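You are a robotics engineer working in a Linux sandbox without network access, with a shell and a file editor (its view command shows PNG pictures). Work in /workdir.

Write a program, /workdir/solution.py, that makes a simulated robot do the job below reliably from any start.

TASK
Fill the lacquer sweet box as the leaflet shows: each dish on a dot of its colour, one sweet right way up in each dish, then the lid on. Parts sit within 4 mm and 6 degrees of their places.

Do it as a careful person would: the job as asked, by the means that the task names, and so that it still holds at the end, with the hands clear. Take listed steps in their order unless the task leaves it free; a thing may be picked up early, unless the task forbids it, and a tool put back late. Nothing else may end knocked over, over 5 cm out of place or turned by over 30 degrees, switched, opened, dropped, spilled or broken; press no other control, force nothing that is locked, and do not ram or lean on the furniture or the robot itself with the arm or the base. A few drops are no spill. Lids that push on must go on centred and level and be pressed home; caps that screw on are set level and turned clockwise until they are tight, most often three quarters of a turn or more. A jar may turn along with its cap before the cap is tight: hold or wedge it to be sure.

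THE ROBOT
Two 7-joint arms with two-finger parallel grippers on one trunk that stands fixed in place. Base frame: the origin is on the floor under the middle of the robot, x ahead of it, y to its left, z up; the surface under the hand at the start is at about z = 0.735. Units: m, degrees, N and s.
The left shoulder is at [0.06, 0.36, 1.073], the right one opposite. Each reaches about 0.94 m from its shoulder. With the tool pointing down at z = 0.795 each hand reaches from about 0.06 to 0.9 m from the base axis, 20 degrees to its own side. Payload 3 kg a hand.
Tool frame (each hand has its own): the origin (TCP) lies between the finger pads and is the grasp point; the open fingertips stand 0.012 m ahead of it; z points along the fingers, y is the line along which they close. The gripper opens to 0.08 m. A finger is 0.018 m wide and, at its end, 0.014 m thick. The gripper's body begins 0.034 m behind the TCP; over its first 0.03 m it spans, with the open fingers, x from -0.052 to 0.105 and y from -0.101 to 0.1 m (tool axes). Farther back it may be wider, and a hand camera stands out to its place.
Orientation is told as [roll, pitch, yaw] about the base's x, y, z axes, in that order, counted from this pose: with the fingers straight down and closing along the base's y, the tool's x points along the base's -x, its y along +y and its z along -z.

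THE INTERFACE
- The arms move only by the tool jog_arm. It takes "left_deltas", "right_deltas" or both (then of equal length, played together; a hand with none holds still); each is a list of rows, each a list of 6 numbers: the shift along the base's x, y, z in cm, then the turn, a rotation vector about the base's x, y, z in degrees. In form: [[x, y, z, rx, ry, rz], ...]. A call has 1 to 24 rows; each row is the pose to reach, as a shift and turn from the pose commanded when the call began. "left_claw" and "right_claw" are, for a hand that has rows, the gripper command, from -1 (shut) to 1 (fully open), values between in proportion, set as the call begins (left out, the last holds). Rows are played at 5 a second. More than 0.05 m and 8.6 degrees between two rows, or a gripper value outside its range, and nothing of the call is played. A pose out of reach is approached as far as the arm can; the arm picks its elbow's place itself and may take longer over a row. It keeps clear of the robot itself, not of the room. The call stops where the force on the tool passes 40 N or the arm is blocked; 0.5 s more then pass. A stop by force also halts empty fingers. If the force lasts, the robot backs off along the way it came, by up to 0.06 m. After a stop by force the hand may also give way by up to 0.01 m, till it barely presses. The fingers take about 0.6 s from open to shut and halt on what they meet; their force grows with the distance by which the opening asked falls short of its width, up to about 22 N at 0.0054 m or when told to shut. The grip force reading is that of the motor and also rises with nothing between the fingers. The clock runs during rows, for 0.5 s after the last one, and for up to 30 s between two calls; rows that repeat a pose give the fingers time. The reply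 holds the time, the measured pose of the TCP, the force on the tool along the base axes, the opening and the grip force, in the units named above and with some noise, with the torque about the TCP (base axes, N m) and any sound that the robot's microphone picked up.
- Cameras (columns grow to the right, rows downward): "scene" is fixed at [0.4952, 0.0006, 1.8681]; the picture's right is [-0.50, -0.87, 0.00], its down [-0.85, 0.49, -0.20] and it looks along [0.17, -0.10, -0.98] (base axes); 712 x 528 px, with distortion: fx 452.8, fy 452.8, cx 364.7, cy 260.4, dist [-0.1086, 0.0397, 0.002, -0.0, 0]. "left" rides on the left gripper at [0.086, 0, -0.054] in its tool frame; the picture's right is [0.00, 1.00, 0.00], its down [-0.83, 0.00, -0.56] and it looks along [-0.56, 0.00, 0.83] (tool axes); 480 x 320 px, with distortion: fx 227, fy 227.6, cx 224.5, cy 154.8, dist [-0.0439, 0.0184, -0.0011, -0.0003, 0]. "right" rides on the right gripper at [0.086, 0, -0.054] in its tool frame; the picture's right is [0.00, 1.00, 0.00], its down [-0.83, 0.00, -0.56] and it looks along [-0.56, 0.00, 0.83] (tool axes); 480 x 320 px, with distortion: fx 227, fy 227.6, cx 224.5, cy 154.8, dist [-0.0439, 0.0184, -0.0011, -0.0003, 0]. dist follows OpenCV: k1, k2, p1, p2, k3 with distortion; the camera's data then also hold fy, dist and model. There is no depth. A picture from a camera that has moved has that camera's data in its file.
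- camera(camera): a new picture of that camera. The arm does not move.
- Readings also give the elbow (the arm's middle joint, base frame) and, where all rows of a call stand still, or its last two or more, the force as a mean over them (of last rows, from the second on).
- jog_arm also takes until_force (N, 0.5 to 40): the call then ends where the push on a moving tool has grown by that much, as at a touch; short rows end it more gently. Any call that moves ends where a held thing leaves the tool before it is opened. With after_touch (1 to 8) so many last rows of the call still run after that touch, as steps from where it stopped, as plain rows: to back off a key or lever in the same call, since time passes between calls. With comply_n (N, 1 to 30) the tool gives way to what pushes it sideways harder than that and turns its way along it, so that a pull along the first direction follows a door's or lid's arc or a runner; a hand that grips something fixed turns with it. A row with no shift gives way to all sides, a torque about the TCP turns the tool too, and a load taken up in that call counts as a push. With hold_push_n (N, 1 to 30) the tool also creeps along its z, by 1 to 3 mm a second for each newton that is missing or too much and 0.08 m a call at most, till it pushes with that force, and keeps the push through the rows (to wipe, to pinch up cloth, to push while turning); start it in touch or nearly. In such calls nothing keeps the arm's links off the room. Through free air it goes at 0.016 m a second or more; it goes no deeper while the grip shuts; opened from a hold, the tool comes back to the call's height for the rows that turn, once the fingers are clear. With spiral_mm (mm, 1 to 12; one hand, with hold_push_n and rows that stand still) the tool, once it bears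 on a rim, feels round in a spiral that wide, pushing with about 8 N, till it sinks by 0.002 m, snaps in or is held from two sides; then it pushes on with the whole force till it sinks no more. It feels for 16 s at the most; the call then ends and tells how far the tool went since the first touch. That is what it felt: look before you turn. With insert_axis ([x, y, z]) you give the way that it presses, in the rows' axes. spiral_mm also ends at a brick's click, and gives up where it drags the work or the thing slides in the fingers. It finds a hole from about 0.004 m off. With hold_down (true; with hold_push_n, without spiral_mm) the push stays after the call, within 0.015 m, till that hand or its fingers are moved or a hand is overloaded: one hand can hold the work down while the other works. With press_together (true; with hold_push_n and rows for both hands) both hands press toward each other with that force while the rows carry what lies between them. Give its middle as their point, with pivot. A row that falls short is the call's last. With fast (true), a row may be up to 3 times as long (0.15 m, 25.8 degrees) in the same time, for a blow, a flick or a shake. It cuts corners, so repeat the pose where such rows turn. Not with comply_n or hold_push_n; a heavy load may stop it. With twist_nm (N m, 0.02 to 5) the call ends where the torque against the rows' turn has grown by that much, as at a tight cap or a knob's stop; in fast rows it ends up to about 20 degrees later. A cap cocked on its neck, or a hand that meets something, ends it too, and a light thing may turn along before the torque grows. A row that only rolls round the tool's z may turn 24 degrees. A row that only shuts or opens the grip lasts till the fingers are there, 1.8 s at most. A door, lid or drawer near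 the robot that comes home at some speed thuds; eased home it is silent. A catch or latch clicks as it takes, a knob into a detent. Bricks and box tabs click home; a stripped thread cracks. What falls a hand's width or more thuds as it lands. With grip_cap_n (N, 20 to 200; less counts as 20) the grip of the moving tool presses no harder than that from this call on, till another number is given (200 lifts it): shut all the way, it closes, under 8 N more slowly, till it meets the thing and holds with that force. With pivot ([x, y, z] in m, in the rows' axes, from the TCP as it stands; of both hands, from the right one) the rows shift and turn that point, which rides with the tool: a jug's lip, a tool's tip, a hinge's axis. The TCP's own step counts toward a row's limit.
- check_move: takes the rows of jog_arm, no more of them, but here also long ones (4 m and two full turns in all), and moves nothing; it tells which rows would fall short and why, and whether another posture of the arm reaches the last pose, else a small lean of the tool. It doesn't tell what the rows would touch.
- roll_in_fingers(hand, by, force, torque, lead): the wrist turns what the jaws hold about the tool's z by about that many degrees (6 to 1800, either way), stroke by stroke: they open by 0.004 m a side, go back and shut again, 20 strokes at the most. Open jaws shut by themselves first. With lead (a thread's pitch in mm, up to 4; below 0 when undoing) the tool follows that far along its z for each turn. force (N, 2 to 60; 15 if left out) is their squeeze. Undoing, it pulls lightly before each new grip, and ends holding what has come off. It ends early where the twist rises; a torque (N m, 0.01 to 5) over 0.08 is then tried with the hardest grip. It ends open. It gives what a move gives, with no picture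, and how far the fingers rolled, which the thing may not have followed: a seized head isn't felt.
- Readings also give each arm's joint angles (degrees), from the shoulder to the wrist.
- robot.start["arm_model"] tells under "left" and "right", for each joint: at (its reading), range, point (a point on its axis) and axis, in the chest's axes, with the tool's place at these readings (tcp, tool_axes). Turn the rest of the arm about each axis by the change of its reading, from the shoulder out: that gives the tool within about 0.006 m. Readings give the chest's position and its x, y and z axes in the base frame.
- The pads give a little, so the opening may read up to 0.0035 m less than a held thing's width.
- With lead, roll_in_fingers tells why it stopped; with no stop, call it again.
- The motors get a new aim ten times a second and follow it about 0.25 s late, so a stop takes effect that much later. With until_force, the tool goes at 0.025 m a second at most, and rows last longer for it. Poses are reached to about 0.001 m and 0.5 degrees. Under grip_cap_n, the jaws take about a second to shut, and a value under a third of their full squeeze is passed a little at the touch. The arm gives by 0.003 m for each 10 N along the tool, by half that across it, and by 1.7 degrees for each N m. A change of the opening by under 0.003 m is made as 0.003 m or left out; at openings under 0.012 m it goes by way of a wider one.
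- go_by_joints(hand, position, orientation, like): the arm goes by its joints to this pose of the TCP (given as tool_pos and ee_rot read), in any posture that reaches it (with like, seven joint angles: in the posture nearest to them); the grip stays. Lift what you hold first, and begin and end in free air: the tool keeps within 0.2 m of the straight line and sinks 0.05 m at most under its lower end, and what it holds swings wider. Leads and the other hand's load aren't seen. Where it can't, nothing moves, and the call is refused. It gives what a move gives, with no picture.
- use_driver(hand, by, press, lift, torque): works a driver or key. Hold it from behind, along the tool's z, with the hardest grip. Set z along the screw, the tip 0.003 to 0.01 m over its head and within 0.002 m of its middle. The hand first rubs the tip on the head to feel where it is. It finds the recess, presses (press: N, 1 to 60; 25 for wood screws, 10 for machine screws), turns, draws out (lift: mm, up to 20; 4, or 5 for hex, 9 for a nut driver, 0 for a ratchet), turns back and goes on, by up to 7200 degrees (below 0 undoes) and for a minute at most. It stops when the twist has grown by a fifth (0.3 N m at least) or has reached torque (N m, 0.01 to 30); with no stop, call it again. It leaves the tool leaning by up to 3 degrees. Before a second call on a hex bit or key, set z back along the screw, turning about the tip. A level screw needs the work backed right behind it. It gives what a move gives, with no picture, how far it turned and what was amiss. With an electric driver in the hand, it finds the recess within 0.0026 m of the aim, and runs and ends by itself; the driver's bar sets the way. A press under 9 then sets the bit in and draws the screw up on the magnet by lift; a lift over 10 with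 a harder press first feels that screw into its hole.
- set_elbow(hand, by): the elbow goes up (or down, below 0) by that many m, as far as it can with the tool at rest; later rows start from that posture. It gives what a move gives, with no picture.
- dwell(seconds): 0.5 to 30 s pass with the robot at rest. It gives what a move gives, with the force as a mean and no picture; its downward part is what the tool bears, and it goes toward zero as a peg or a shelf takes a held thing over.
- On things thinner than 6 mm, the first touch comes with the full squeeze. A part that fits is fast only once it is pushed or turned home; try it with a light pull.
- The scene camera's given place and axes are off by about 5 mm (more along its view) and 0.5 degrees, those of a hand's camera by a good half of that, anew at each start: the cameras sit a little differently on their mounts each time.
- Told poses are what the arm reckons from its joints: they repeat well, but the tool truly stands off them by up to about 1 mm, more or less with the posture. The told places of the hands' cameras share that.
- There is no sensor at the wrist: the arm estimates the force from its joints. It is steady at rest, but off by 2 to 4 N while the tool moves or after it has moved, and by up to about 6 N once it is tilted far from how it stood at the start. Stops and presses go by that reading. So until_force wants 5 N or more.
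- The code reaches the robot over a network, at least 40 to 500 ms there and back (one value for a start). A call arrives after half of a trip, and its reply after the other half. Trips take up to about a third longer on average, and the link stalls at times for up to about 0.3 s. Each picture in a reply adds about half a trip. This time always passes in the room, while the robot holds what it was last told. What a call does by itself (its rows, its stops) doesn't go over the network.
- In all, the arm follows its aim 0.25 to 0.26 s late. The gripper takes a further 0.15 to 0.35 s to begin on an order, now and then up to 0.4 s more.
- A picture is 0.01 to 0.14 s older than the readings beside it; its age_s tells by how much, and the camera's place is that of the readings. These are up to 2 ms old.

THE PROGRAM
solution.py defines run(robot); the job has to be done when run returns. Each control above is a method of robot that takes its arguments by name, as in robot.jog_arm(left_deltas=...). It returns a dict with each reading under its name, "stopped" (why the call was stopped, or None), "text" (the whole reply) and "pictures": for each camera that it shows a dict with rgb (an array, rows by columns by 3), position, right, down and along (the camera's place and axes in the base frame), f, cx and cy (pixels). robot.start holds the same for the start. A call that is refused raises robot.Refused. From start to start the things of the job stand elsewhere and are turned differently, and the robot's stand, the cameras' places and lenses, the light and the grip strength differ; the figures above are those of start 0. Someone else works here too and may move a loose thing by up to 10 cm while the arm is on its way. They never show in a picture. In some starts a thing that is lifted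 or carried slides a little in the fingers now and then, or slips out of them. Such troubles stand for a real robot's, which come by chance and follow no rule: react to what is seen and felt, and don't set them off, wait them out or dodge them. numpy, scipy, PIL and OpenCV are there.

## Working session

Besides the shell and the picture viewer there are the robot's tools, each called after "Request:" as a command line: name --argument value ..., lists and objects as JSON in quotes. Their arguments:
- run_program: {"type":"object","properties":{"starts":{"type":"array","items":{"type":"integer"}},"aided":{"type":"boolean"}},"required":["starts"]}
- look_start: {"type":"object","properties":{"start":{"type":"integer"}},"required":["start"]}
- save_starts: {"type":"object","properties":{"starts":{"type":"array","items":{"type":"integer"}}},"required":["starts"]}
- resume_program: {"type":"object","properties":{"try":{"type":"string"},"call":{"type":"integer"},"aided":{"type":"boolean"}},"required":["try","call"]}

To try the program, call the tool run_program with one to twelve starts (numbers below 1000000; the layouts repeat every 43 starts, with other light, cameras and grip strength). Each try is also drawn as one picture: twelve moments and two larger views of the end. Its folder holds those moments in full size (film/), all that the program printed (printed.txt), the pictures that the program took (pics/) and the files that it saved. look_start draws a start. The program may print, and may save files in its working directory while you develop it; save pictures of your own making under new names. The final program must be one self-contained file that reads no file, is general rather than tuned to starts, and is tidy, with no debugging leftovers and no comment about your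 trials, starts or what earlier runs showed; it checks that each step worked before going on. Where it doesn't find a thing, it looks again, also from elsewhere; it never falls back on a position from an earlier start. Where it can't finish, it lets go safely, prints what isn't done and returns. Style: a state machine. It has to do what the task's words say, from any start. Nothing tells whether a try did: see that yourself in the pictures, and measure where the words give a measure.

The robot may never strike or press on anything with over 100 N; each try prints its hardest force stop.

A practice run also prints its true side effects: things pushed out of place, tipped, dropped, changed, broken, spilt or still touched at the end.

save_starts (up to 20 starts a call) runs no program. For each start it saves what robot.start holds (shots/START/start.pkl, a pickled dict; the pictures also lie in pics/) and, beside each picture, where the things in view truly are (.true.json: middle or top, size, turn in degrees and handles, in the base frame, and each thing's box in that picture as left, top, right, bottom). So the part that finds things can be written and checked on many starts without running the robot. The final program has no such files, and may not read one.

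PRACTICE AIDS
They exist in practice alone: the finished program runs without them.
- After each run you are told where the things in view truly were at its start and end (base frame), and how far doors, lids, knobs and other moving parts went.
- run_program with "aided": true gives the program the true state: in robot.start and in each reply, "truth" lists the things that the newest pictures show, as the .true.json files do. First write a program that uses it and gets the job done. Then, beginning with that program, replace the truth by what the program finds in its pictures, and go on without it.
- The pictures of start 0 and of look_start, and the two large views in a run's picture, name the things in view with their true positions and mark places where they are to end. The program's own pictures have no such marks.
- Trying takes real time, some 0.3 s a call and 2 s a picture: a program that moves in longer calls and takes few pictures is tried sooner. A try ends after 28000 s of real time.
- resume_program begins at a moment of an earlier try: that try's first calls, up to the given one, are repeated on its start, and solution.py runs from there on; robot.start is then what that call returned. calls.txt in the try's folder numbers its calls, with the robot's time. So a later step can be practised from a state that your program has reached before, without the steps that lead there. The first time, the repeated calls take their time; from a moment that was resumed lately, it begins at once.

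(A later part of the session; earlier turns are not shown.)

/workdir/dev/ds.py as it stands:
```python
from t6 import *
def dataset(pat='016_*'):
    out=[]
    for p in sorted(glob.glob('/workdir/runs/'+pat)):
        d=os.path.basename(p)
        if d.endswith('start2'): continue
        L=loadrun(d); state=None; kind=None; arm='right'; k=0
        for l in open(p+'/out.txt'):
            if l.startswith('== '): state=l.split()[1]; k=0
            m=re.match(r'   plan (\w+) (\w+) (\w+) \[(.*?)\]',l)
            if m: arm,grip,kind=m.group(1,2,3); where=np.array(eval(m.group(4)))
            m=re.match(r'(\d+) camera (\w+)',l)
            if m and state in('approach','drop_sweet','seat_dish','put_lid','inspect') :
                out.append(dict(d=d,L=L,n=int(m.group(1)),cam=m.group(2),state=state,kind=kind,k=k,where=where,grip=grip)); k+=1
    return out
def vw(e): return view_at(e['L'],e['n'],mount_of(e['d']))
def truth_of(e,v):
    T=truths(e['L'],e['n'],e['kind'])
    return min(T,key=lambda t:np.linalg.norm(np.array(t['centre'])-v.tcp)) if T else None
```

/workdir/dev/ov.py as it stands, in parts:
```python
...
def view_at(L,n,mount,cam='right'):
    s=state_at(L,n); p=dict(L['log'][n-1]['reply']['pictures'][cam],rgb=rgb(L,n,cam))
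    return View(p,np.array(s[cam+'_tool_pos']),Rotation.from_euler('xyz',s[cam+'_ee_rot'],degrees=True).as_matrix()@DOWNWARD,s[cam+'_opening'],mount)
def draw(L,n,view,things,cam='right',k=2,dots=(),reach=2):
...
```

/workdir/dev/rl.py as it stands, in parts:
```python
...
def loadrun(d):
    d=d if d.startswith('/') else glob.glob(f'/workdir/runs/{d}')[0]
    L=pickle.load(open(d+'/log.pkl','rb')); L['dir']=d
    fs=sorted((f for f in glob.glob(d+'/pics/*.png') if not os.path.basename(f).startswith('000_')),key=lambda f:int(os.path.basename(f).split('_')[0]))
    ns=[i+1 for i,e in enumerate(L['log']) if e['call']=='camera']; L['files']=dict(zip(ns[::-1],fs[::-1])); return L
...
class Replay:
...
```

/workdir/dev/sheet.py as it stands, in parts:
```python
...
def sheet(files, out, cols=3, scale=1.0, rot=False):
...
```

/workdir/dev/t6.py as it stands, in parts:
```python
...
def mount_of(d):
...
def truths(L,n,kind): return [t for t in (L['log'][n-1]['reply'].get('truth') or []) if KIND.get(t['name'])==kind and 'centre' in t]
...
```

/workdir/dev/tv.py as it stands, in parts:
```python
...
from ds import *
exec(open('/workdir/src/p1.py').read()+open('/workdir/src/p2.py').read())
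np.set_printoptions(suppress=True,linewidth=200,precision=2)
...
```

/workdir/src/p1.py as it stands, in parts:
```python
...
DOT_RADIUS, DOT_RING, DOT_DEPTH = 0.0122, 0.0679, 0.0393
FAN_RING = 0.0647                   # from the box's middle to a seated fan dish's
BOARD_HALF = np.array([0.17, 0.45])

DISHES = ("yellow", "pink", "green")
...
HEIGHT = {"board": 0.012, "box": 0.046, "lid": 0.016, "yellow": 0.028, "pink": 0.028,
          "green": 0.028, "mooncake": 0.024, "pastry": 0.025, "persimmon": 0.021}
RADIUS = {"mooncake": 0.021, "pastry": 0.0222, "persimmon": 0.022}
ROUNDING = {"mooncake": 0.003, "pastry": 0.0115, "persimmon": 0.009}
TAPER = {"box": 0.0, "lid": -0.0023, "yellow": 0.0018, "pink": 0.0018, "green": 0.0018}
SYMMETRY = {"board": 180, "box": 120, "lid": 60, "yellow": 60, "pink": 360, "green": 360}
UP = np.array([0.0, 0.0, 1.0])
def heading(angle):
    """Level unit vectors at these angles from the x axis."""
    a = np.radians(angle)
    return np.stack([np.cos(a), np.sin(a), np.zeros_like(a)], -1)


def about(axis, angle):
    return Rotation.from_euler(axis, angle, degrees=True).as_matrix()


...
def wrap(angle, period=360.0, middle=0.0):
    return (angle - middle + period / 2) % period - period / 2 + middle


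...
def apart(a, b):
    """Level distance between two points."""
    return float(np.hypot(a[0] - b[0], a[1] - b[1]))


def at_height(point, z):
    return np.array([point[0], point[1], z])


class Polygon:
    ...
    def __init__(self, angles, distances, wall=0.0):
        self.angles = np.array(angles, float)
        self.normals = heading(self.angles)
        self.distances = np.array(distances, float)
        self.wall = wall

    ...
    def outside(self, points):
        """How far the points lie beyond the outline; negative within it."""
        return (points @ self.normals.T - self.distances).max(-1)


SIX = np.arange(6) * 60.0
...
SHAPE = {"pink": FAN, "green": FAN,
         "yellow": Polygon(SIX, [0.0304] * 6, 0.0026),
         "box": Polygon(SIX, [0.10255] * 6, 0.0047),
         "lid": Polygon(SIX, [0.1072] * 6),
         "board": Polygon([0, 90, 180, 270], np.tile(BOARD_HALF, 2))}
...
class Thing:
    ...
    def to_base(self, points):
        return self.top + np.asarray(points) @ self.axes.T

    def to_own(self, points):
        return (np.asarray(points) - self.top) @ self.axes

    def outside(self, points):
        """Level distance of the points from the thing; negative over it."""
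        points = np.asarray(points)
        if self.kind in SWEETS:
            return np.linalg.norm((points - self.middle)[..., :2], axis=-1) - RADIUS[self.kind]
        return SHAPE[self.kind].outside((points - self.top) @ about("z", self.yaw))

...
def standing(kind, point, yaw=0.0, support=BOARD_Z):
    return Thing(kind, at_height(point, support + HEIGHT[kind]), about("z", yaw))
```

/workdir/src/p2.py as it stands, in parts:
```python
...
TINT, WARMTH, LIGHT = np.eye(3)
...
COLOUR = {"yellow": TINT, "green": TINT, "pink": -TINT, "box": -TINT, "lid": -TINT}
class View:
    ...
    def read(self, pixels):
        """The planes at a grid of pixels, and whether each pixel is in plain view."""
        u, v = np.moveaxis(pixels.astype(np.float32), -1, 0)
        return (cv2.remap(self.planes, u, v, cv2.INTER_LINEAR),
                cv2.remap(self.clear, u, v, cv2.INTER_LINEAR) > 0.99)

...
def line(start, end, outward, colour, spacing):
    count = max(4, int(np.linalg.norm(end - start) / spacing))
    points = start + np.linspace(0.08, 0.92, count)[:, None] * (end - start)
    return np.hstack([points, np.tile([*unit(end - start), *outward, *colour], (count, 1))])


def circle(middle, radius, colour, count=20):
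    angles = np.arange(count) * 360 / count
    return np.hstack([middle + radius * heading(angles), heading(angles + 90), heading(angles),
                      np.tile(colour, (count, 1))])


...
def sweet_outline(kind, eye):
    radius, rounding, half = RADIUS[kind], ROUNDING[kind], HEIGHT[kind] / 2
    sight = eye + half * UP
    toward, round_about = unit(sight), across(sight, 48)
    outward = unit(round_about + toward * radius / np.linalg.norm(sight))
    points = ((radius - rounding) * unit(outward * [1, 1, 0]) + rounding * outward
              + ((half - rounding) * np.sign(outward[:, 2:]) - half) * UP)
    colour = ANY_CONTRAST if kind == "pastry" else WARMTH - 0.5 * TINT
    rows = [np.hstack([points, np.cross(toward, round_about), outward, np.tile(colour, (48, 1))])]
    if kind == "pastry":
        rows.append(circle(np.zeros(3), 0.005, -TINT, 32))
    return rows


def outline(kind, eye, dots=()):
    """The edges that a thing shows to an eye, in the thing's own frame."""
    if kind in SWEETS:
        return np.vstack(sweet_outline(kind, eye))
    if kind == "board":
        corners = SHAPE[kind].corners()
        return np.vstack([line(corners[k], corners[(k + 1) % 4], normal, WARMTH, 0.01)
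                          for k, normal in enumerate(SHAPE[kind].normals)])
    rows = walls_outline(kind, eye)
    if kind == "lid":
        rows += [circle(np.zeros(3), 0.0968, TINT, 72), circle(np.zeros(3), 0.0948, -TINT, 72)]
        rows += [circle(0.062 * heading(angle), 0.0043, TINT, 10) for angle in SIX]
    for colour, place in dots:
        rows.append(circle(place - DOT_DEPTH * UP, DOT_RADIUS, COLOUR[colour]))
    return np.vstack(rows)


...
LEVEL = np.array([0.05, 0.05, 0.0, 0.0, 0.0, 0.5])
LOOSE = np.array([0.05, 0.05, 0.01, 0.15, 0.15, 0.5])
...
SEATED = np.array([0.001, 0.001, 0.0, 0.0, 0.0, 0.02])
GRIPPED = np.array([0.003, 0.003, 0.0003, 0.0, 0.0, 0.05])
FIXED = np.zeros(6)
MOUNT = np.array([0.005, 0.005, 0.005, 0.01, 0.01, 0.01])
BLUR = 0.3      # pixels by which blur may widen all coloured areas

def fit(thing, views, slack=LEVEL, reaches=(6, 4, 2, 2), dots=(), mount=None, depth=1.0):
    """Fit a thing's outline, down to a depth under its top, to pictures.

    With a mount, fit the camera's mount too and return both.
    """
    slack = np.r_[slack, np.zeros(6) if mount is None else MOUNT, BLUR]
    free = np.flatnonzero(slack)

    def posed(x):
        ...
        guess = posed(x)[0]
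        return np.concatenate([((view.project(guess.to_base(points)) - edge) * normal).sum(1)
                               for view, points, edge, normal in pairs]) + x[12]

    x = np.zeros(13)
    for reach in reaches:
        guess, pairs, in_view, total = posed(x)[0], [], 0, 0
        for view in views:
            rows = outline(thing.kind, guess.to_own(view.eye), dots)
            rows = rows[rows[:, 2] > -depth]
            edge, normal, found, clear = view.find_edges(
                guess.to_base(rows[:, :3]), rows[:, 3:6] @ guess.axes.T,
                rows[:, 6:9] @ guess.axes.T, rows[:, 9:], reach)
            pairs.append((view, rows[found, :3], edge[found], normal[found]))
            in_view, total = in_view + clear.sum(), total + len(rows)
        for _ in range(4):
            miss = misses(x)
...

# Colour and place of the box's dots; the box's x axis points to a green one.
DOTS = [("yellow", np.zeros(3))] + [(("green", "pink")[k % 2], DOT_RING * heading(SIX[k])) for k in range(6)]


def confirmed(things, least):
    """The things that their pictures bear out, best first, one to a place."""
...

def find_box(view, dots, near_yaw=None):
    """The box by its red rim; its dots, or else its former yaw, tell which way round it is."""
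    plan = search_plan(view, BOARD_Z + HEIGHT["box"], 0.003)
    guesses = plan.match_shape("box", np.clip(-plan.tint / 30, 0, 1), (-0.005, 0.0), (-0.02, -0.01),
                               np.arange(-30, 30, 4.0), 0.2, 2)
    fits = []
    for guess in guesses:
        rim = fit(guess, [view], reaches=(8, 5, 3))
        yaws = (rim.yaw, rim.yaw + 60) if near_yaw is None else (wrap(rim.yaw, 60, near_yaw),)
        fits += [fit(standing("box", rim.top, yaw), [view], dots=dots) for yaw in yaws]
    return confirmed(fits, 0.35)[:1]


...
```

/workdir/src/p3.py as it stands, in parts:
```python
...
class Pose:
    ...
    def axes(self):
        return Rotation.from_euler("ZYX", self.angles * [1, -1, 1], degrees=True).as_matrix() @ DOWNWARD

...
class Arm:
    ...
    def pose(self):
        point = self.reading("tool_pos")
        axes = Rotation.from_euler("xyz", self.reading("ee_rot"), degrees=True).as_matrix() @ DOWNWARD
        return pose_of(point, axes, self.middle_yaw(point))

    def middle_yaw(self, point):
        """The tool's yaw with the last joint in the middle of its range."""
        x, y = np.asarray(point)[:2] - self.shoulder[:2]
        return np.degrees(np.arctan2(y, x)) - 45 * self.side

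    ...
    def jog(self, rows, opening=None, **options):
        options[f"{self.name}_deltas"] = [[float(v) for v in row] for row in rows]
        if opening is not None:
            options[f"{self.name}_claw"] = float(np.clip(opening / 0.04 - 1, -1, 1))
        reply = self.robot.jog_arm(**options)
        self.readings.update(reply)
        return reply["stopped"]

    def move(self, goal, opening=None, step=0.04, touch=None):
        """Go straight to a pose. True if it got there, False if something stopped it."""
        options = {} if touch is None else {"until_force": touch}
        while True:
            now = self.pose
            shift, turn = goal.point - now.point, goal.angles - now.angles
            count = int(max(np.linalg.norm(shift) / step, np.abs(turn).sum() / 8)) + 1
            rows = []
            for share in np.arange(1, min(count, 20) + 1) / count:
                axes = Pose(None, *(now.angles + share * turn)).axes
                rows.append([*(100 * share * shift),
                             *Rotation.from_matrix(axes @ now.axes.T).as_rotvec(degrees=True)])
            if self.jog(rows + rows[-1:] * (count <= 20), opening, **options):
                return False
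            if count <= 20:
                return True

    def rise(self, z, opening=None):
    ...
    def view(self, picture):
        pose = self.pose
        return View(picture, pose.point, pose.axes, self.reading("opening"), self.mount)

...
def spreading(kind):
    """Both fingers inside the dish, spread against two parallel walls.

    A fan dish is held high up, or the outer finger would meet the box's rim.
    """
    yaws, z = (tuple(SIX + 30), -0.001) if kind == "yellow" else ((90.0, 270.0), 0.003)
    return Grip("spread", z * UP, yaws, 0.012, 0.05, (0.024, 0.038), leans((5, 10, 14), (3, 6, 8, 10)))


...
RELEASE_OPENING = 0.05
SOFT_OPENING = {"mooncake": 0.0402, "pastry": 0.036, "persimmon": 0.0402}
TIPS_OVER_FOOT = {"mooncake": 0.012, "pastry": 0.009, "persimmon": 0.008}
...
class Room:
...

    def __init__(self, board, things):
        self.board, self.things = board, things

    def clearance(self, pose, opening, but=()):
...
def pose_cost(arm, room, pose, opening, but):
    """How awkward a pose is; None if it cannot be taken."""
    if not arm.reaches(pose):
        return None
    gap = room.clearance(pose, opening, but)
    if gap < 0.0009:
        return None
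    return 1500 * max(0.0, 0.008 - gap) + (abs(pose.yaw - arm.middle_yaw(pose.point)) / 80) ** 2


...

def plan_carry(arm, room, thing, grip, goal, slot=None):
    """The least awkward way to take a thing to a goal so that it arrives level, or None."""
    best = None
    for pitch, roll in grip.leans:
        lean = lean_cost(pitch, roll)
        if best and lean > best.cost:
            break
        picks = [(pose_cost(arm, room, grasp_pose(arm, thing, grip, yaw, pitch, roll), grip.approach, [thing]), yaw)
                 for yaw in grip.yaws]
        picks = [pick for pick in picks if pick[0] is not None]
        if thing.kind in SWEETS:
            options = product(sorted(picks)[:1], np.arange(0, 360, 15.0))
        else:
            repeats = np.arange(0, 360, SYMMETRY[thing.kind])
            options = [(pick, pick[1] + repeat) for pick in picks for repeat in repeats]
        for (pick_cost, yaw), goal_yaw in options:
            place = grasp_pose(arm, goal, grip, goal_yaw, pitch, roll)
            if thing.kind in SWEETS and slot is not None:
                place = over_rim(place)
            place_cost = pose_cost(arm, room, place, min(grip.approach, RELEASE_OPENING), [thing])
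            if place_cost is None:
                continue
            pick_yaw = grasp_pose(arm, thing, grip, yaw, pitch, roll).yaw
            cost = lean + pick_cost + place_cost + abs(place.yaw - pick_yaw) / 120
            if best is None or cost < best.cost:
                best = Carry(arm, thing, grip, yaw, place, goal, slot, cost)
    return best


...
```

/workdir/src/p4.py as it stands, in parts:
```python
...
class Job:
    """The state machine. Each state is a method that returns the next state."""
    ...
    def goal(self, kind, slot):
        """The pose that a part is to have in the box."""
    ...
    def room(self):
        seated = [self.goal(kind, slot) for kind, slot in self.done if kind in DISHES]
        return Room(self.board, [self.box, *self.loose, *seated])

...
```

```bash
cd /workdir; grep -h -o "STOP .*" runs/0[12][0-9]_*/out.txt | sed 's/[0-9.]\+/N/g' | sort | uniq -c | sort -rn | head; sed -n 1,10p runs/016_start2/out.txt; grep -n -B6 "yellow part is not where" runs/016_start10/out.txt | head -40
```

```text
    377 STOP stopped in row N (right hand): the force on the tool changed by as much as was asked; the 
     94 STOP stopped in row N (right hand): the held thing left the tool; the commanded pose is now the
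      2 STOP stopped in row N (left hand): the force on the tool changed by as much as was asked; the c
      1 STOP stopped in row N (right hand): the force on the tool passed its limit at N N (the readings are from after the stop); the commanded pose is now the measured one
      1 STOP stopped in row N (right hand): the force on the tool changed by as much as was asked; the
== locate_box (call 0)
1 t=2.9 l [0.4, 0.4906, 0.9827] [-0.1, 0.0, 0.0] F[2.4, 0.7, -1.5] o=0.08 g=0.1
   box box [0.7003, -0.2776, 0.793] yaw -0.4 tilt 0.0 m 0.72 sh 0.98 mount [86.3, -0.7, -54.7]
== calibrate (call 1)
2 t=5.3 r [0.7002, -0.2773, 0.9292] [0.0, 15.0, 0.0] F[1.1, -0.2, -2.0] o=0.08 g=0.0
3 camera right
   track_box False box [0.7003, -0.2776, 0.793] yaw -0.4 tilt 0.0 m 0.72 sh 0.98 | true [0.698, -0.28, 0.77] yaw -90.0 tilt 0 err [2.3, 2.4, 0.0]
setback: the box is not where it was
   box box [0.7003, -0.2776, 0.793] yaw -0.4 tilt 0.0 m 0.72 sh 0.98 | true [0.698, -0.28, 0.77] yaw -90.0 tilt 0 err [2.3, 2.4, 0.0] mount [86.3, -0.7, -54.7]
== locate_box (call 3)
53-27 t=58.5 r [0.6431, -0.0193, 0.859] [-0.4, 0.1, 58.8] F[-0.5, -0.7, -1.2] o=0.0116 g=0.0
54-28 camera right
55-   sight yellow [0.6434, -0.0198, 0.775] yaw 29.0 tilt 0.0 m 0.78 sh 1.00 | true [0.643, -0.019, 0.761] yaw -1.0 tilt 0 err [0.4, -0.8, 0.0]
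56-29 t=60.1 r [0.6435, -0.0193, 0.8092] [0.1, 0.0, 58.6] F[-0.2, -0.8, 0.9] o=0.0116 g=0.1
57-30 camera right
58-   sight None
59:setback: the yellow part is not where it was
--
95-46 t=97.1 r [0.7123, 0.0029, 0.8592] [-0.3, 0.2, 56.1] F[0.3, -1.0, 0.6] o=0.012 g=0.0
96-47 camera right
97-   sight yellow [0.7129, 0.0014, 0.775] yaw 26.1 tilt 0.0 m 0.77 sh 1.00 | true [0.713, 0.002, 0.761] yaw -4.0 tilt 0 err [-0.1, -0.6, 0.0]
98-48 t=98.7 r [0.7136, 0.0008, 0.8096] [0.2, -0.3, 56.0] F[0.2, 0.0, 0.0] o=0.012 g=0.1
99-49 camera right
100-   sight None
101:setback: the yellow part is not where it was
--
137-65 t=134.2 r [0.7126, 0.0016, 0.8593] [-0.1, 0.0, 56.1] F[0.9, -0.3, -0.5] o=0.0124 g=0.0
138-66 camera right
139-   sight yellow [0.7133, 0.0015, 0.775] yaw 26.0 tilt 0.0 m 0.66 sh 1.00 | true [0.713, 0.002, 0.761] yaw -4.0 tilt 0 err [0.3, -0.5, 0.0]
140-67 t=135.8 r [0.7137, 0.0014, 0.8089] [-0.1, 0.0, 56.0] F[1.1, 0.0, 0.2] o=0.0124 g=0.1
141-68 camera right
142-   sight None
143:setback: the yellow part is not where it was
--
179-84 t=172.7 r [0.7128, 0.0015, 0.8592] [-0.1, -0.1, 55.9] F[0.1, -0.1, -0.5] o=0.0116 g=0.0
180-85 camera right
181-   sight yellow [0.7128, 0.0012, 0.775] yaw 25.9 tilt 0.0 m 0.66 sh 1.00 | true [0.713, 0.002, 0.761] yaw -4.0 tilt 0 err [-0.2, -0.8, 0.0]
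182-86 t=174.3 r [0.7134, 0.0014, 0.8091] [0.0, 0.0, 55.9] F[0.9, 0.2, -0.8] o=0.0116 g=0.0
183-87 camera right
184-   sight None
185:setback: the yellow part is not where it was
--
221-103 t=212.0 r [0.7126, 0.0017, 0.86] [0.0, 0.0, 56.0] F[0.3, -0.1, -0.2] o=0.012 g=0.1
222-104 camera right
223-   sight yellow [0.7131, 0.0012, 0.775] yaw 26.2 tilt 0.0 m 0.78 sh 1.00 | true [0.713, 0.002, 0.761] yaw -4.0 tilt 0 err [0.1, -0.8, 0.0]
224-105 t=213.6 r [0.7128, 0.0018, 0.8088] [0.0, 0.0, 55.9] F[0.1, 0.9, 0.1] o=0.012 g=0.1
225-106 camera right
226-   sight None
227:setback: the yellow part is not where it was
--
```

```bash
cd /workdir; grep -B2 "left the tool" runs/016_*/out.txt | cut -c1-200 | head -60; cd dev; cat > t9.py <<'E'
from ds import *
ims=[]
for d,n,k in [('016_start10',49,'yellow'),('016_start10',47,'yellow'),('016_start10',68,'yellow')]:
    L=loadrun(d); v=view_at(L,n,mount_of(d)); t=truths(L,n,k)[0]
    th=standing(k,t['centre'],t['yaw']+270); f=fit(th,[v],LEVEL,(10,6,3,2)); print(f)
    ims.append(draw(L,n,v,[f],k=2))
L=loadrun('016_start2'); j=Job(Replay(L,3)); v=view_at(L,3,j.right.mount); b=standing('box',[0.7003, -0.2776],0)
for s in (LEVEL,LOOSE):
    f=fit(b,[v],s,dots=DOTS,reaches=(8,4,2,2)); print(f)
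ims.append(draw(L,3,v,[f],dots=DOTS))
sheet(ims,'/tmp/a.png',2,1.0)
E
python t9.py
```

```text
runs/016_start17/out.txt-== let_go (call 314)
runs/016_start17/out.txt-315 t=564.1 r [0.6632, -0.2206, 0.8382] [0.0, -0.2, 104.9] F[0.0, 0.7, -0.1] o=0.037 g=4.1
runs/016_start17/out.txt:316 t=565.9 r [0.5483, -0.0791, 0.8377] [0.2, 0.0, 78.3] F[1.6, 1.5, 1.0] o=0.036 g=0.1 STOP stopped in row 6 (right hand): the held thing left the tool; the commanded pose is
--
runs/016_start25/out.txt-174 t=371.3 r [0.522, -0.2782, 0.7958] [-0.2, 0.2, 60.2] F[0.3, -1.7, 1.5] o=0.0619 g=0.1
runs/016_start25/out.txt-175 t=373.7 r [0.522, -0.279, 0.7714] [-0.2, 0.2, 59.7] F[1.1, -1.0, 2.4] o=0.0619 g=0.1
runs/016_start25/out.txt:176 t=375.4 r [0.5218, -0.2793, 0.7714] [-0.2, -0.3, 59.6] F[1.8, 0.8, 1.3] o=0.039 g=22.6 STOP stopped in row 4 (right hand): the held thing left the tool; the commanded pose
--
runs/016_start25/out.txt-191 t=400.5 r [0.5004, -0.4324, 0.7955] [-0.1, 0.0, 29.9] F[0.7, -2.3, 1.7] o=0.0619 g=0.0
runs/016_start25/out.txt-192 t=402.9 r [0.4995, -0.4325, 0.7718] [0.0, 0.1, 30.4] F[0.8, 0.8, 3.3] o=0.0619 g=0.1
runs/016_start25/out.txt:193 t=405.2 r [0.4995, -0.4326, 0.7714] [0.0, 0.1, 30.4] F[0.8, 1.4, 1.9] o=0.04 g=1.5 STOP stopped in row 4 (right hand): the held thing left the tool; the commanded pose is 
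--
runs/016_start25/out.txt-229 t=467.3 r [0.5215, -0.2055, 0.7928] [-0.3, 0.0, 59.9] F[-0.5, -1.5, 1.1] o=0.0619 g=0.0
runs/016_start25/out.txt-230 t=469.7 r [0.5214, -0.2061, 0.7678] [0.2, 0.0, 59.9] F[-0.9, 0.0, 1.9] o=0.0619 g=0.0
runs/016_start25/out.txt:231 t=471.5 r [0.5215, -0.2061, 0.7677] [0.2, 0.0, 59.9] F[-0.7, 0.2, 3.5] o=0.0315 g=13.4 STOP stopped in row 4 (right hand): the held thing left the tool; the commanded pose
--
runs/016_start25/out.txt-781 t=1732.8 r [0.5224, -0.2041, 0.7934] [-0.3, 0.2, 59.9] F[0.9, 0.6, 3.9] o=0.0619 g=0.1
runs/016_start25/out.txt-782 t=1735.2 r [0.5223, -0.2047, 0.7682] [-0.3, -0.3, 59.8] F[-1.1, -0.3, 2.7] o=0.0619 g=0.2
runs/016_start25/out.txt:783 t=1737.3 r [0.5228, -0.2042, 0.7696] [0.2, -0.3, 59.8] F[-1.4, 1.4, 3.2] o=0.0359 g=0.0 STOP stopped in row 2 (right hand): the held thing left the tool; the commanded pos
runs/016_start25/out.txt-784 t=1738.9 r [0.5228, -0.2042, 0.7697] [0.2, -0.3, 59.8] F[-1.4, 1.4, 3.2] o=0.0403 g=0.0
runs/016_start25/out.txt:785 t=1740.3 r [0.5228, -0.2042, 0.7695] [0.2, -0.3, 59.8] F[-1.4, 1.3, 2.9] o=0.0341 g=2.2 STOP stopped in row 3 (right hand): the held thing left the tool; the commanded pos
--
runs/016_start25/out.txt-800 t=1765.2 r [0.4738, -0.7233, 0.7807] [0.0, 0.0, 44.9] F[0.0, 0.9, 2.8] o=0.0619 g=0.0
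runs/016_start25/out.txt-801 t=1767.6 r [0.4734, -0.7234, 0.7556] [0.0, 0.0, 44.8] F[1.4, -0.1, 2.0] o=0.0619 g=0.0
runs/016_start25/out.txt:802 t=1769.2 r [0.4734, -0.7234, 0.7554] [0.0, 0.0, 45.4] F[0.7, -0.6, 2.2] o=0.0348 g=7.5 STOP stopped in row 3 (right hand): the held thing left the tool; the commanded pose
--
runs/016_start25/out.txt-817 t=1794.0 r [0.4549, -0.5286, 0.7865] [0.3, -0.1, -0.1] F[0.3, 1.2, 4.6] o=0.0619 g=0.0
runs/016_start25/out.txt-818 t=1796.4 r [0.454, -0.5282, 0.7609] [-0.2, 0.2, -0.1] F[0.2, 1.4, 2.2] o=0.0619 g=0.1
runs/016_start25/out.txt:819 t=1797.9 r [0.4541, -0.5278, 0.7608] [-0.2, 0.2, -0.1] F[0.5, 1.2, 1.7] o=0.0348 g=4.9 STOP stopped in row 2 (right hand): the held thing left the tool; the commanded pose
--
runs/016_start25/out.txt-830 t=1816.3 r [0.5291, -0.5307, 0.794] [0.3, 0.2, 30.2] F[0.1, 1.2, 1.4] o=0.0624 g=0.1
runs/016_start25/out.txt-831 t=1818.7 r [0.5293, -0.5306, 0.7676] [-0.2, 0.0, 30.2] F[0.2, 0.2, 5.2] o=0.0624 g=0.1
runs/016_start25/out.txt:832 t=1821.0 r [0.5296, -0.5302, 0.7697] [-0.1, -0.1, 30.2] F[1.6, -0.4, 4.5] o=0.0356 g=0.5 STOP stopped in row 2 (right hand): the held thing left the tool; the commanded po
runs/016_start25/out.txt-833 t=1822.6 r [0.5296, -0.5303, 0.7699] [-0.2, -0.1, 30.2] F[1.3, -0.4, 4.4] o=0.04 g=0.1
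runs/016_start25/out.txt:834 t=1824.8 r [0.5305, -0.5303, 0.7714] [-0.2, -0.2, 30.2] F[2.4, -0.3, 2.2] o=0.0356 g=0.0 STOP stopped in row 3 (right hand): the held thing left the tool; the commanded po
runs/016_start25/out.txt-835 t=1826.8 r [0.5305, -0.5303, 0.7716] [-0.2, -0.3, 30.2] F[2.4, -0.3, 2.4] o=0.0398 g=0.1
runs/016_start25/out.txt:836 t=1829.1 r [0.5306, -0.5308, 0.7737] [-0.3, -0.3, 30.2] F[0.7, 0.0, 1.4] o=0.0346 g=0.4 STOP stopped in row 3 (right hand): the held thing left the tool; the commanded pos
--
runs/016_start6/out.txt-658 t=1226.0 r [0.5713, -0.448, 0.7939] [0.0, -0.1, 29.7] F[-1.0, 1.3, -0.7] o=0.0619 g=0.1
runs/016_start6/out.txt-659 t=1228.2 r [0.5713, -0.4474, 0.7674] [0.1, -0.1, 30.2] F[1.1, 1.0, 0.3] o=0.0619 g=0.1
runs/016_start6/out.txt:660 t=1230.0 r [0.5712, -0.4474, 0.7671] [0.1, -0.1, 30.2] F[1.0, 1.0, 0.2] o=0.034 g=15.4 STOP stopped in row 4 (right hand): the held thing left the tool; the commanded pose 
--
runs/016_start6/out.txt-681 t=1275.6 r [0.5712, -0.4466, 0.7921] [-0.1, 0.0, 29.8] F[-0.7, 0.9, 0.5] o=0.0619 g=0.0
runs/016_start6/out.txt-682 t=1277.8 r [0.5716, -0.4478, 0.7687] [-0.1, 0.0, 30.3] F[1.2, 0.1, -1.1] o=0.0619 g=0.1
runs/016_start6/out.txt:683 t=1279.9 r [0.5717, -0.4474, 0.7697] [-0.1, 0.0, 30.3] F[1.4, 1.9, -1.6] o=0.0364 g=0.6 STOP stopped in row 4 (right hand): the held thing left the tool; the commanded pose
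runs/016_start6/out.txt-684 t=1281.3 r [0.5717, -0.4473, 0.7697] [-0.1, 0.0, 30.3] F[1.3, 2.1, -1.5] o=0.0394 g=0.1
runs/016_start6/out.txt:685 t=1282.9 r [0.5716, -0.4473, 0.7695] [-0.1, 0.0, 30.3] F[1.3, 2.1, -1.8] o=0.035 g=2.1 STOP stopped in row 3 (right hand): the held thing left the tool; the commanded pose 
--
runs/016_start6/out.txt-700 t=1305.2 r [0.5057, -0.6588, 0.7808] [0.0, -0.1, 14.8] F[0.6, 1.1, -0.7] o=0.0619 g=0.1
runs/016_start6/out.txt-701 t=1307.4 r [0.5062, -0.6584, 0.7561] [0.1, -0.1, 15.4] F[0.6, 2.0, 0.8] o=0.0619 g=0.0
runs/016_start6/out.txt:702 t=1309.1 r [0.5063, -0.6584, 0.7558] [0.1, -0.1, 15.4] F[0.8, 1.8, 1.5] o=0.032 g=10.8 STOP stopped in row 4 (right hand): the held thing left the tool; the commanded pose 
--
runs/016_start6/out.txt-824 t=1571.8 r [0.5073, -0.658, 0.7803] [0.3, -0.1, 14.9] F[0.8, 0.5, -1.0] o=0.0615 g=0.1
runs/016_start6/out.txt-825 t=1574.0 r [0.5073, -0.6588, 0.7566] [-0.1, 0.2, 15.0] F[0.9, 1.1, -1.3] o=0.0615 g=0.0
runs/016_start6/out.txt:826 t=1575.9 r [0.5073, -0.6586, 0.7573] [-0.4, -0.2, 14.9] F[-0.1, 1.3, -0.5] o=0.036 g=0.4 STOP stopped in row 3 (right hand): the held thing left the tool; the commanded pos
runs/016_start6/out.txt-827 t=1577.3 r [0.5073, -0.6586, 0.7573] [-0.4, -0.2, 14.9] F[-0.1, 1.2, -0.9] o=0.0401 g=0.0
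runs/016_start6/out.txt:828 t=1579.1 r [0.5078, -0.6588, 0.759] [-0.4, -0.2, 14.9] F[1.1, 0.8, -0.5] o=0.0354 g=0.2 STOP stopped in row 3 (right hand): the held thing left the tool; the commanded pose
runs/016_start6/out.txt-829 t=1580.7 r [0.5078, -0.6588, 0.759] [-0.4, -0.2, 14.9] F[1.0, 0.9, -0.8] o=0.0405 g=0.1
runs/016_start6/out.txt:830 t=1582.6 r [0.5085, -0.6588, 0.7603] [-0.4, -0.2, 14.9] F[1.4, 0.9, -1.1] o=0.0347 g=0.0 STOP stopped in row 4 (right hand): the held thing left the tool; the commanded pos
--
Thing(kind='yellow', top=array([0.71, 0.  , 0.78]), axes=array([[-0.08,  1.  ,  0.  ],
       [-1.  , -0.08,  0.  ],
       [ 0.  ,  0.  ,  1.  ]]), match=0.4722222222222222, shown=np.float64(0.6428571428571429), evidence=np.float64(68.0))
Thing(kind='yellow', top=array([0.71, 0.  , 0.78]), axes=array([[-0.07,  1.  ,  0.  ],
       [-1.  , -0.07,  0.  ],
       [ 0.  ,  0.  ,  1.  ]]), match=0.7835051546391752, shown=np.float64(1.0), evidence=np.float64(152.0))
Thing(kind='yellow', top=array([0.71, 0.  , 0.78]), axes=array([[-0.08,  1.  ,  0.  ],
       [-1.  , -0.08,  0.  ],
       [ 0.  ,  0.  ,  1.  ]]), match=0.4642857142857143, shown=np.float64(0.625), evidence=np.float64(65.0))
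Thing(kind='box', top=array([ 0.7 , -0.28,  0.79]), axes=array([[ 1.,  0.,  0.],
       [-0.,  1.,  0.],
       [ 0.,  0.,  1.]]), match=0.2883817427385892, shown=np.float64(1.0), evidence=np.float64(139.0))
Thing(kind='box', top=array([ 0.7 , -0.28,  0.8 ]), axes=array([[ 1.,  0.,  0.],
       [-0.,  1.,  0.],
       [-0., -0.,  1.]]), match=0.8846960167714885, shown=np.float64(0.9896265560165975), evidence=np.float64(422.0))
```

View /tmp/a.png

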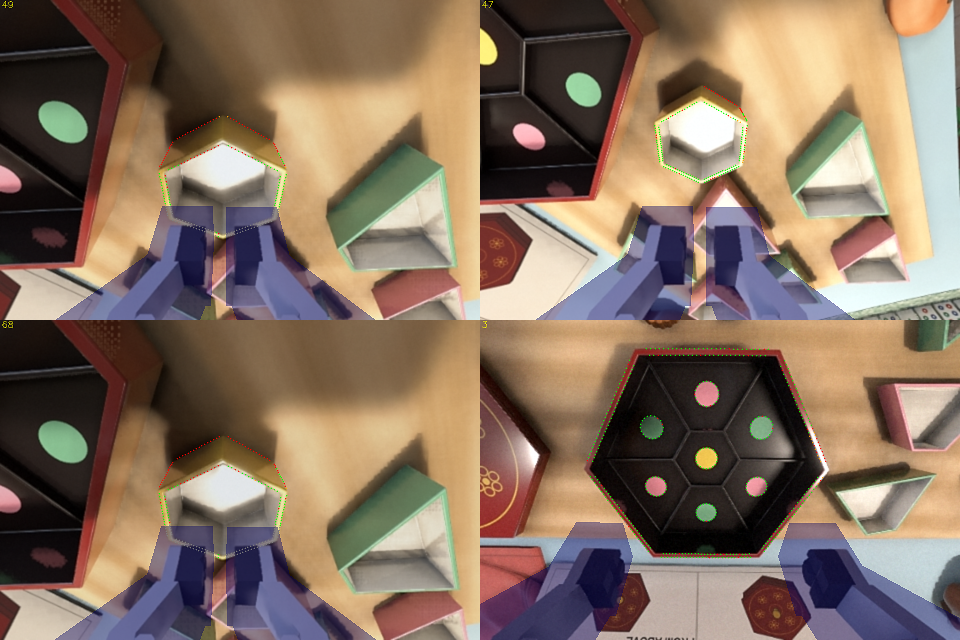

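```bash
cd /workdir; rm -rf /tmp/src_bak_016; cp -r src /tmp/src_bak_016; cat > /tmp/ed1.py <<'E'
def sub(f,a,b,n=1):
    p='/workdir/src/'+f; s=open(p).read()
    assert s.count(a)>=1,(f,a); 
    if n: assert s.count(a)==n,(f,a,s.count(a))
    open(p,'w').write(s.replace(a,b))
E
cat > /tmp/e1.py <<'E'
exec(open('/tmp/ed1.py').read())
# ---- things
sub('p1.py','''RADIUS = {"mooncake": 0.021, "pastry": 0.0222, "persimmon": 0.022}
ROUNDING = {"mooncake": 0.003, "pastry": 0.0115, "persimmon": 0.009}
''','''RADIUS = {"mooncake": 0.0214, "pastry": 0.0216, "persimmon": 0.022}
# Radii of a sweet's upper and lower edge.
ROUNDING = {"mooncake": (0.005, 0.0037), "pastry": (0.0135, 0.0087), "persimmon": (0.01, 0.0087)}
''')
sub('p1.py','''FAN_RING = 0.0647                   # from the box's middle to a seated fan dish's
''','''FAN_RING = 0.0647                   # from the box's middle to a seated fan dish's
SEAT_DEPTH = 0.012                  # from the box's rim down to a seated dish's
''')
open('/workdir/src/p1.py','a').write('''

# Colour and place of the dot in each slot of the box, whose x axis points to a green one.
DOTS = [("yellow", np.zeros(3))] + [(("green", "pink")[k % 2], DOT_RING * heading(SIX[k])) for k in range(6)]
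# The seated dishes, in the box's frame.
SEATS = [Thing(colour, at_height(place * FAN_RING / DOT_RING, -SEAT_DEPTH), about("z", SIX[slot - 1]))
         for slot, (colour, place) in enumerate(DOTS)]
''')
# ---- vision
sub('p2.py','''# Colour and place of the box's dots; the box's x axis points to a green one.
DOTS = [("yellow", np.zeros(3))] + [(("green", "pink")[k % 2], DOT_RING * heading(SIX[k])) for k in range(6)]


''','')
sub('p2.py','''    radius, rounding, half = RADIUS[kind], ROUNDING[kind], HEIGHT[kind] / 2
''','''    radius, half = RADIUS[kind], HEIGHT[kind] / 2
''')
sub('p2.py','''    points = ((radius - rounding)''','''    rounding = np.where(outward[:, 2:] > 0, *ROUNDING[kind])
    points = ((radius - rounding)''')
sub('p2.py','circle(np.zeros(3), 0.005, -TINT, 32)','circle(0.0006 * UP, 0.0046, -TINT, 32)')
sub('p2.py','''def outline(kind, eye, dots=()):
''','''def contents_outline(eye, filled):
    """The box's dots, or in the filled slots the dishes' rims, as far as an eye sees them."""
    rows = []
    for slot, (seat, (colour, place)) in enumerate(zip(SEATS, DOTS)):
        if slot in filled:
            shape = SHAPE[colour]
            corners = seat.to_base(shape.corners(shape.wall))
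            rows += [line(corners[k], corners[(k + 1) % len(corners)], -seat.axes @ normal, COLOUR[colour], 0.004)
                     for k, normal in enumerate(shape.normals)]
        else:
            rows.append(circle(place - DOT_DEPTH * UP, DOT_RADIUS, COLOUR[colour]))
    rows = np.vstack(rows)
    points = rows[:, :3]
    rays = (eye - points) / (eye - points)[:, 2:]
    seen = SHAPE["box"].outside(points - rays * points[:, 2:]) < -SHAPE["box"].wall
    for slot in filled:
        seen &= (points[:, 2] > -DOT_DEPTH) | (SEATS[slot].outside(points + rays * (DOT_DEPTH - SEAT_DEPTH)) > 0)
    return rows[seen]


def outline(kind, eye, filled=()):
''')
sub('p2.py','''    for colour, place in dots:
        rows.append(circle(place - DOT_DEPTH * UP, DOT_RADIUS, COLOUR[colour]))
''','''    if kind == "box":
        rows.append(contents_outline(eye, filled))
''')
sub('p2.py','reaches=(6, 4, 2, 2), dots=(), mount=None','reaches=(6, 4, 2, 2), filled=(), mount=None')
sub('p2.py','guess.to_own(view.eye), dots)','guess.to_own(view.eye), filled)')
sub('p2.py','''def find_box(view, dots, near_yaw=None):
    """The box by its red rim; its dots, or else its former yaw, tell which way round it is."""''',
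'''def find_box(view, slack=LEVEL, filled=()):
    """The box by its red rim; the colours in it tell which way round it is."""''')
sub('p2.py','''        rim = fit(guess, [view], reaches=(8, 5, 3))
        yaws = (rim.yaw, rim.yaw + 60) if near_yaw is None else (wrap(rim.yaw, 60, near_yaw),)
        fits += [fit(standing("box", rim.top, yaw), [view], dots=dots) for yaw in yaws]
    return confirmed(fits, 0.35)[:1]
''','''        rim = fit(guess, [view], reaches=(8, 5, 3), depth=0.003)
        fits += [fit(standing("box", rim.top, rim.yaw + turn), [view], slack, filled=filled)
                 for turn in (SIX if filled else SIX[:2])]
    return [standing("box", box.top, box.yaw) for box in confirmed(fits, 0.4)[:1]]
''')
sub('p2.py','''GRIPPED = np.array([0.003, 0.003, 0.0003, 0.0, 0.0, 0.05])
''','''GRIPPED = np.array([0.003, 0.003, 0.0003, 0.0, 0.0, 0.05])
HANGING = np.array([0.002, 0.002, 0.004, 0.0, 0.0, 0.0])
''')
# ---- arms
sub('p3.py','''        """Go straight to a pose. True if it got there, False if something stopped it."""
        options = {} if touch is None else {"until_force": touch}
        while True:
''','''        """Go straight to a pose. True if it got there, False if something was in its way.

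        A call also ends where the grip seems to lose its load. The move goes on from there,
        and what the hand holds is checked at its end.
        """
        options = {} if touch is None else {"until_force": touch}
        for _ in range(12):
''')
sub('p3.py','''            if self.jog(rows + rows[-1:] * (count <= 20), opening, **options):
                return False
            if count <= 20:
                return True
''','''            stopped = self.jog(rows + rows[-1:] * (count <= 20), opening, **options)
            if stopped and "left the tool" not in stopped:
                return False
            if count <= 20 and not stopped:
                return True
        return False
''')
sub('p3.py','(0.024, 0.038)','(0.024, 0.042)')
sub('p3.py','SOFT_OPENING = {"mooncake": 0.0402, "pastry": 0.036, "persimmon": 0.0402}','SOFT_OPENING = {"mooncake": 0.039, "pastry": 0.0405, "persimmon": 0.038}')
sub('p3.py','''    def __init__(self, board, things):
        self.board, self.things = board, things
''','''    def __init__(self, board, things, tried):
        self.board, self.things = board, things
        self.tried = tried      # poses of the tool at which something went wrong
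''')
sub('p3.py','''    return 1500 * max(0.0, 0.008 - gap) + (abs(pose.yaw - arm.middle_yaw(pose.point)) / 80) ** 2
''','''    repeats = sum(apart(pose.point, old.point) < 0.015 and abs(pose.yaw - old.yaw) < 40 for old in room.tried)
    return 1500 * max(0.0, 0.008 - gap) + ((pose.yaw - arm.middle_yaw(pose.point)) / 80) ** 2 + 6 * repeats
''')
sub('p3.py','''            place_cost = pose_cost(''','''            elif slot is not None and leans_on_rim(place, goal):
                continue
            place_cost = pose_cost(''')
sub('p3.py','''def plan_carry(''','''def leans_on_rim(pose, goal):
    """Whether the fingers in a fan dish lean so far toward its wide side that they meet the box."""
    return goal.kind in ("pink", "green") and -pose.axes[:, 2] @ goal.axes[:, 0] > np.sin(np.radians(3.5))


def plan_carry(''')
E
python /tmp/e1.py && grep -n "dots\|DOTS" src/p4.py
```

```text
6:STEPS = ([(colour, [k for k, dot in enumerate(DOTS) if dot[0] == colour]) for colour in DISHES]
7:         + [(FILLING[colour], [k for k, dot in enumerate(DOTS) if dot[0] == colour])
52:        place = DOTS[slot][1]
62:    def bare_dots(self):
63:        return [dot for k, dot in enumerate(DOTS) if (dot[0], k) not in self.done]
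80:        box = fit(self.box, [view], dots=self.bare_dots(), reaches=(8, 4, 2, 2))
82:            found = find_box(view, self.bare_dots(), self.box.yaw)
105:            found = find_box(views.pop(0), DOTS)
121:            box, mount = fit(box, views, reaches=(16, 10, 6, 3), dots=DOTS, mount=mount)
122:        box, mount = fit(box, views, reaches=(3, 2, 2), dots=DOTS, mount=mount)
123:        if min(fit(box, [view], FIXED, (2,), DOTS).match for view in views) < 0.5:
```

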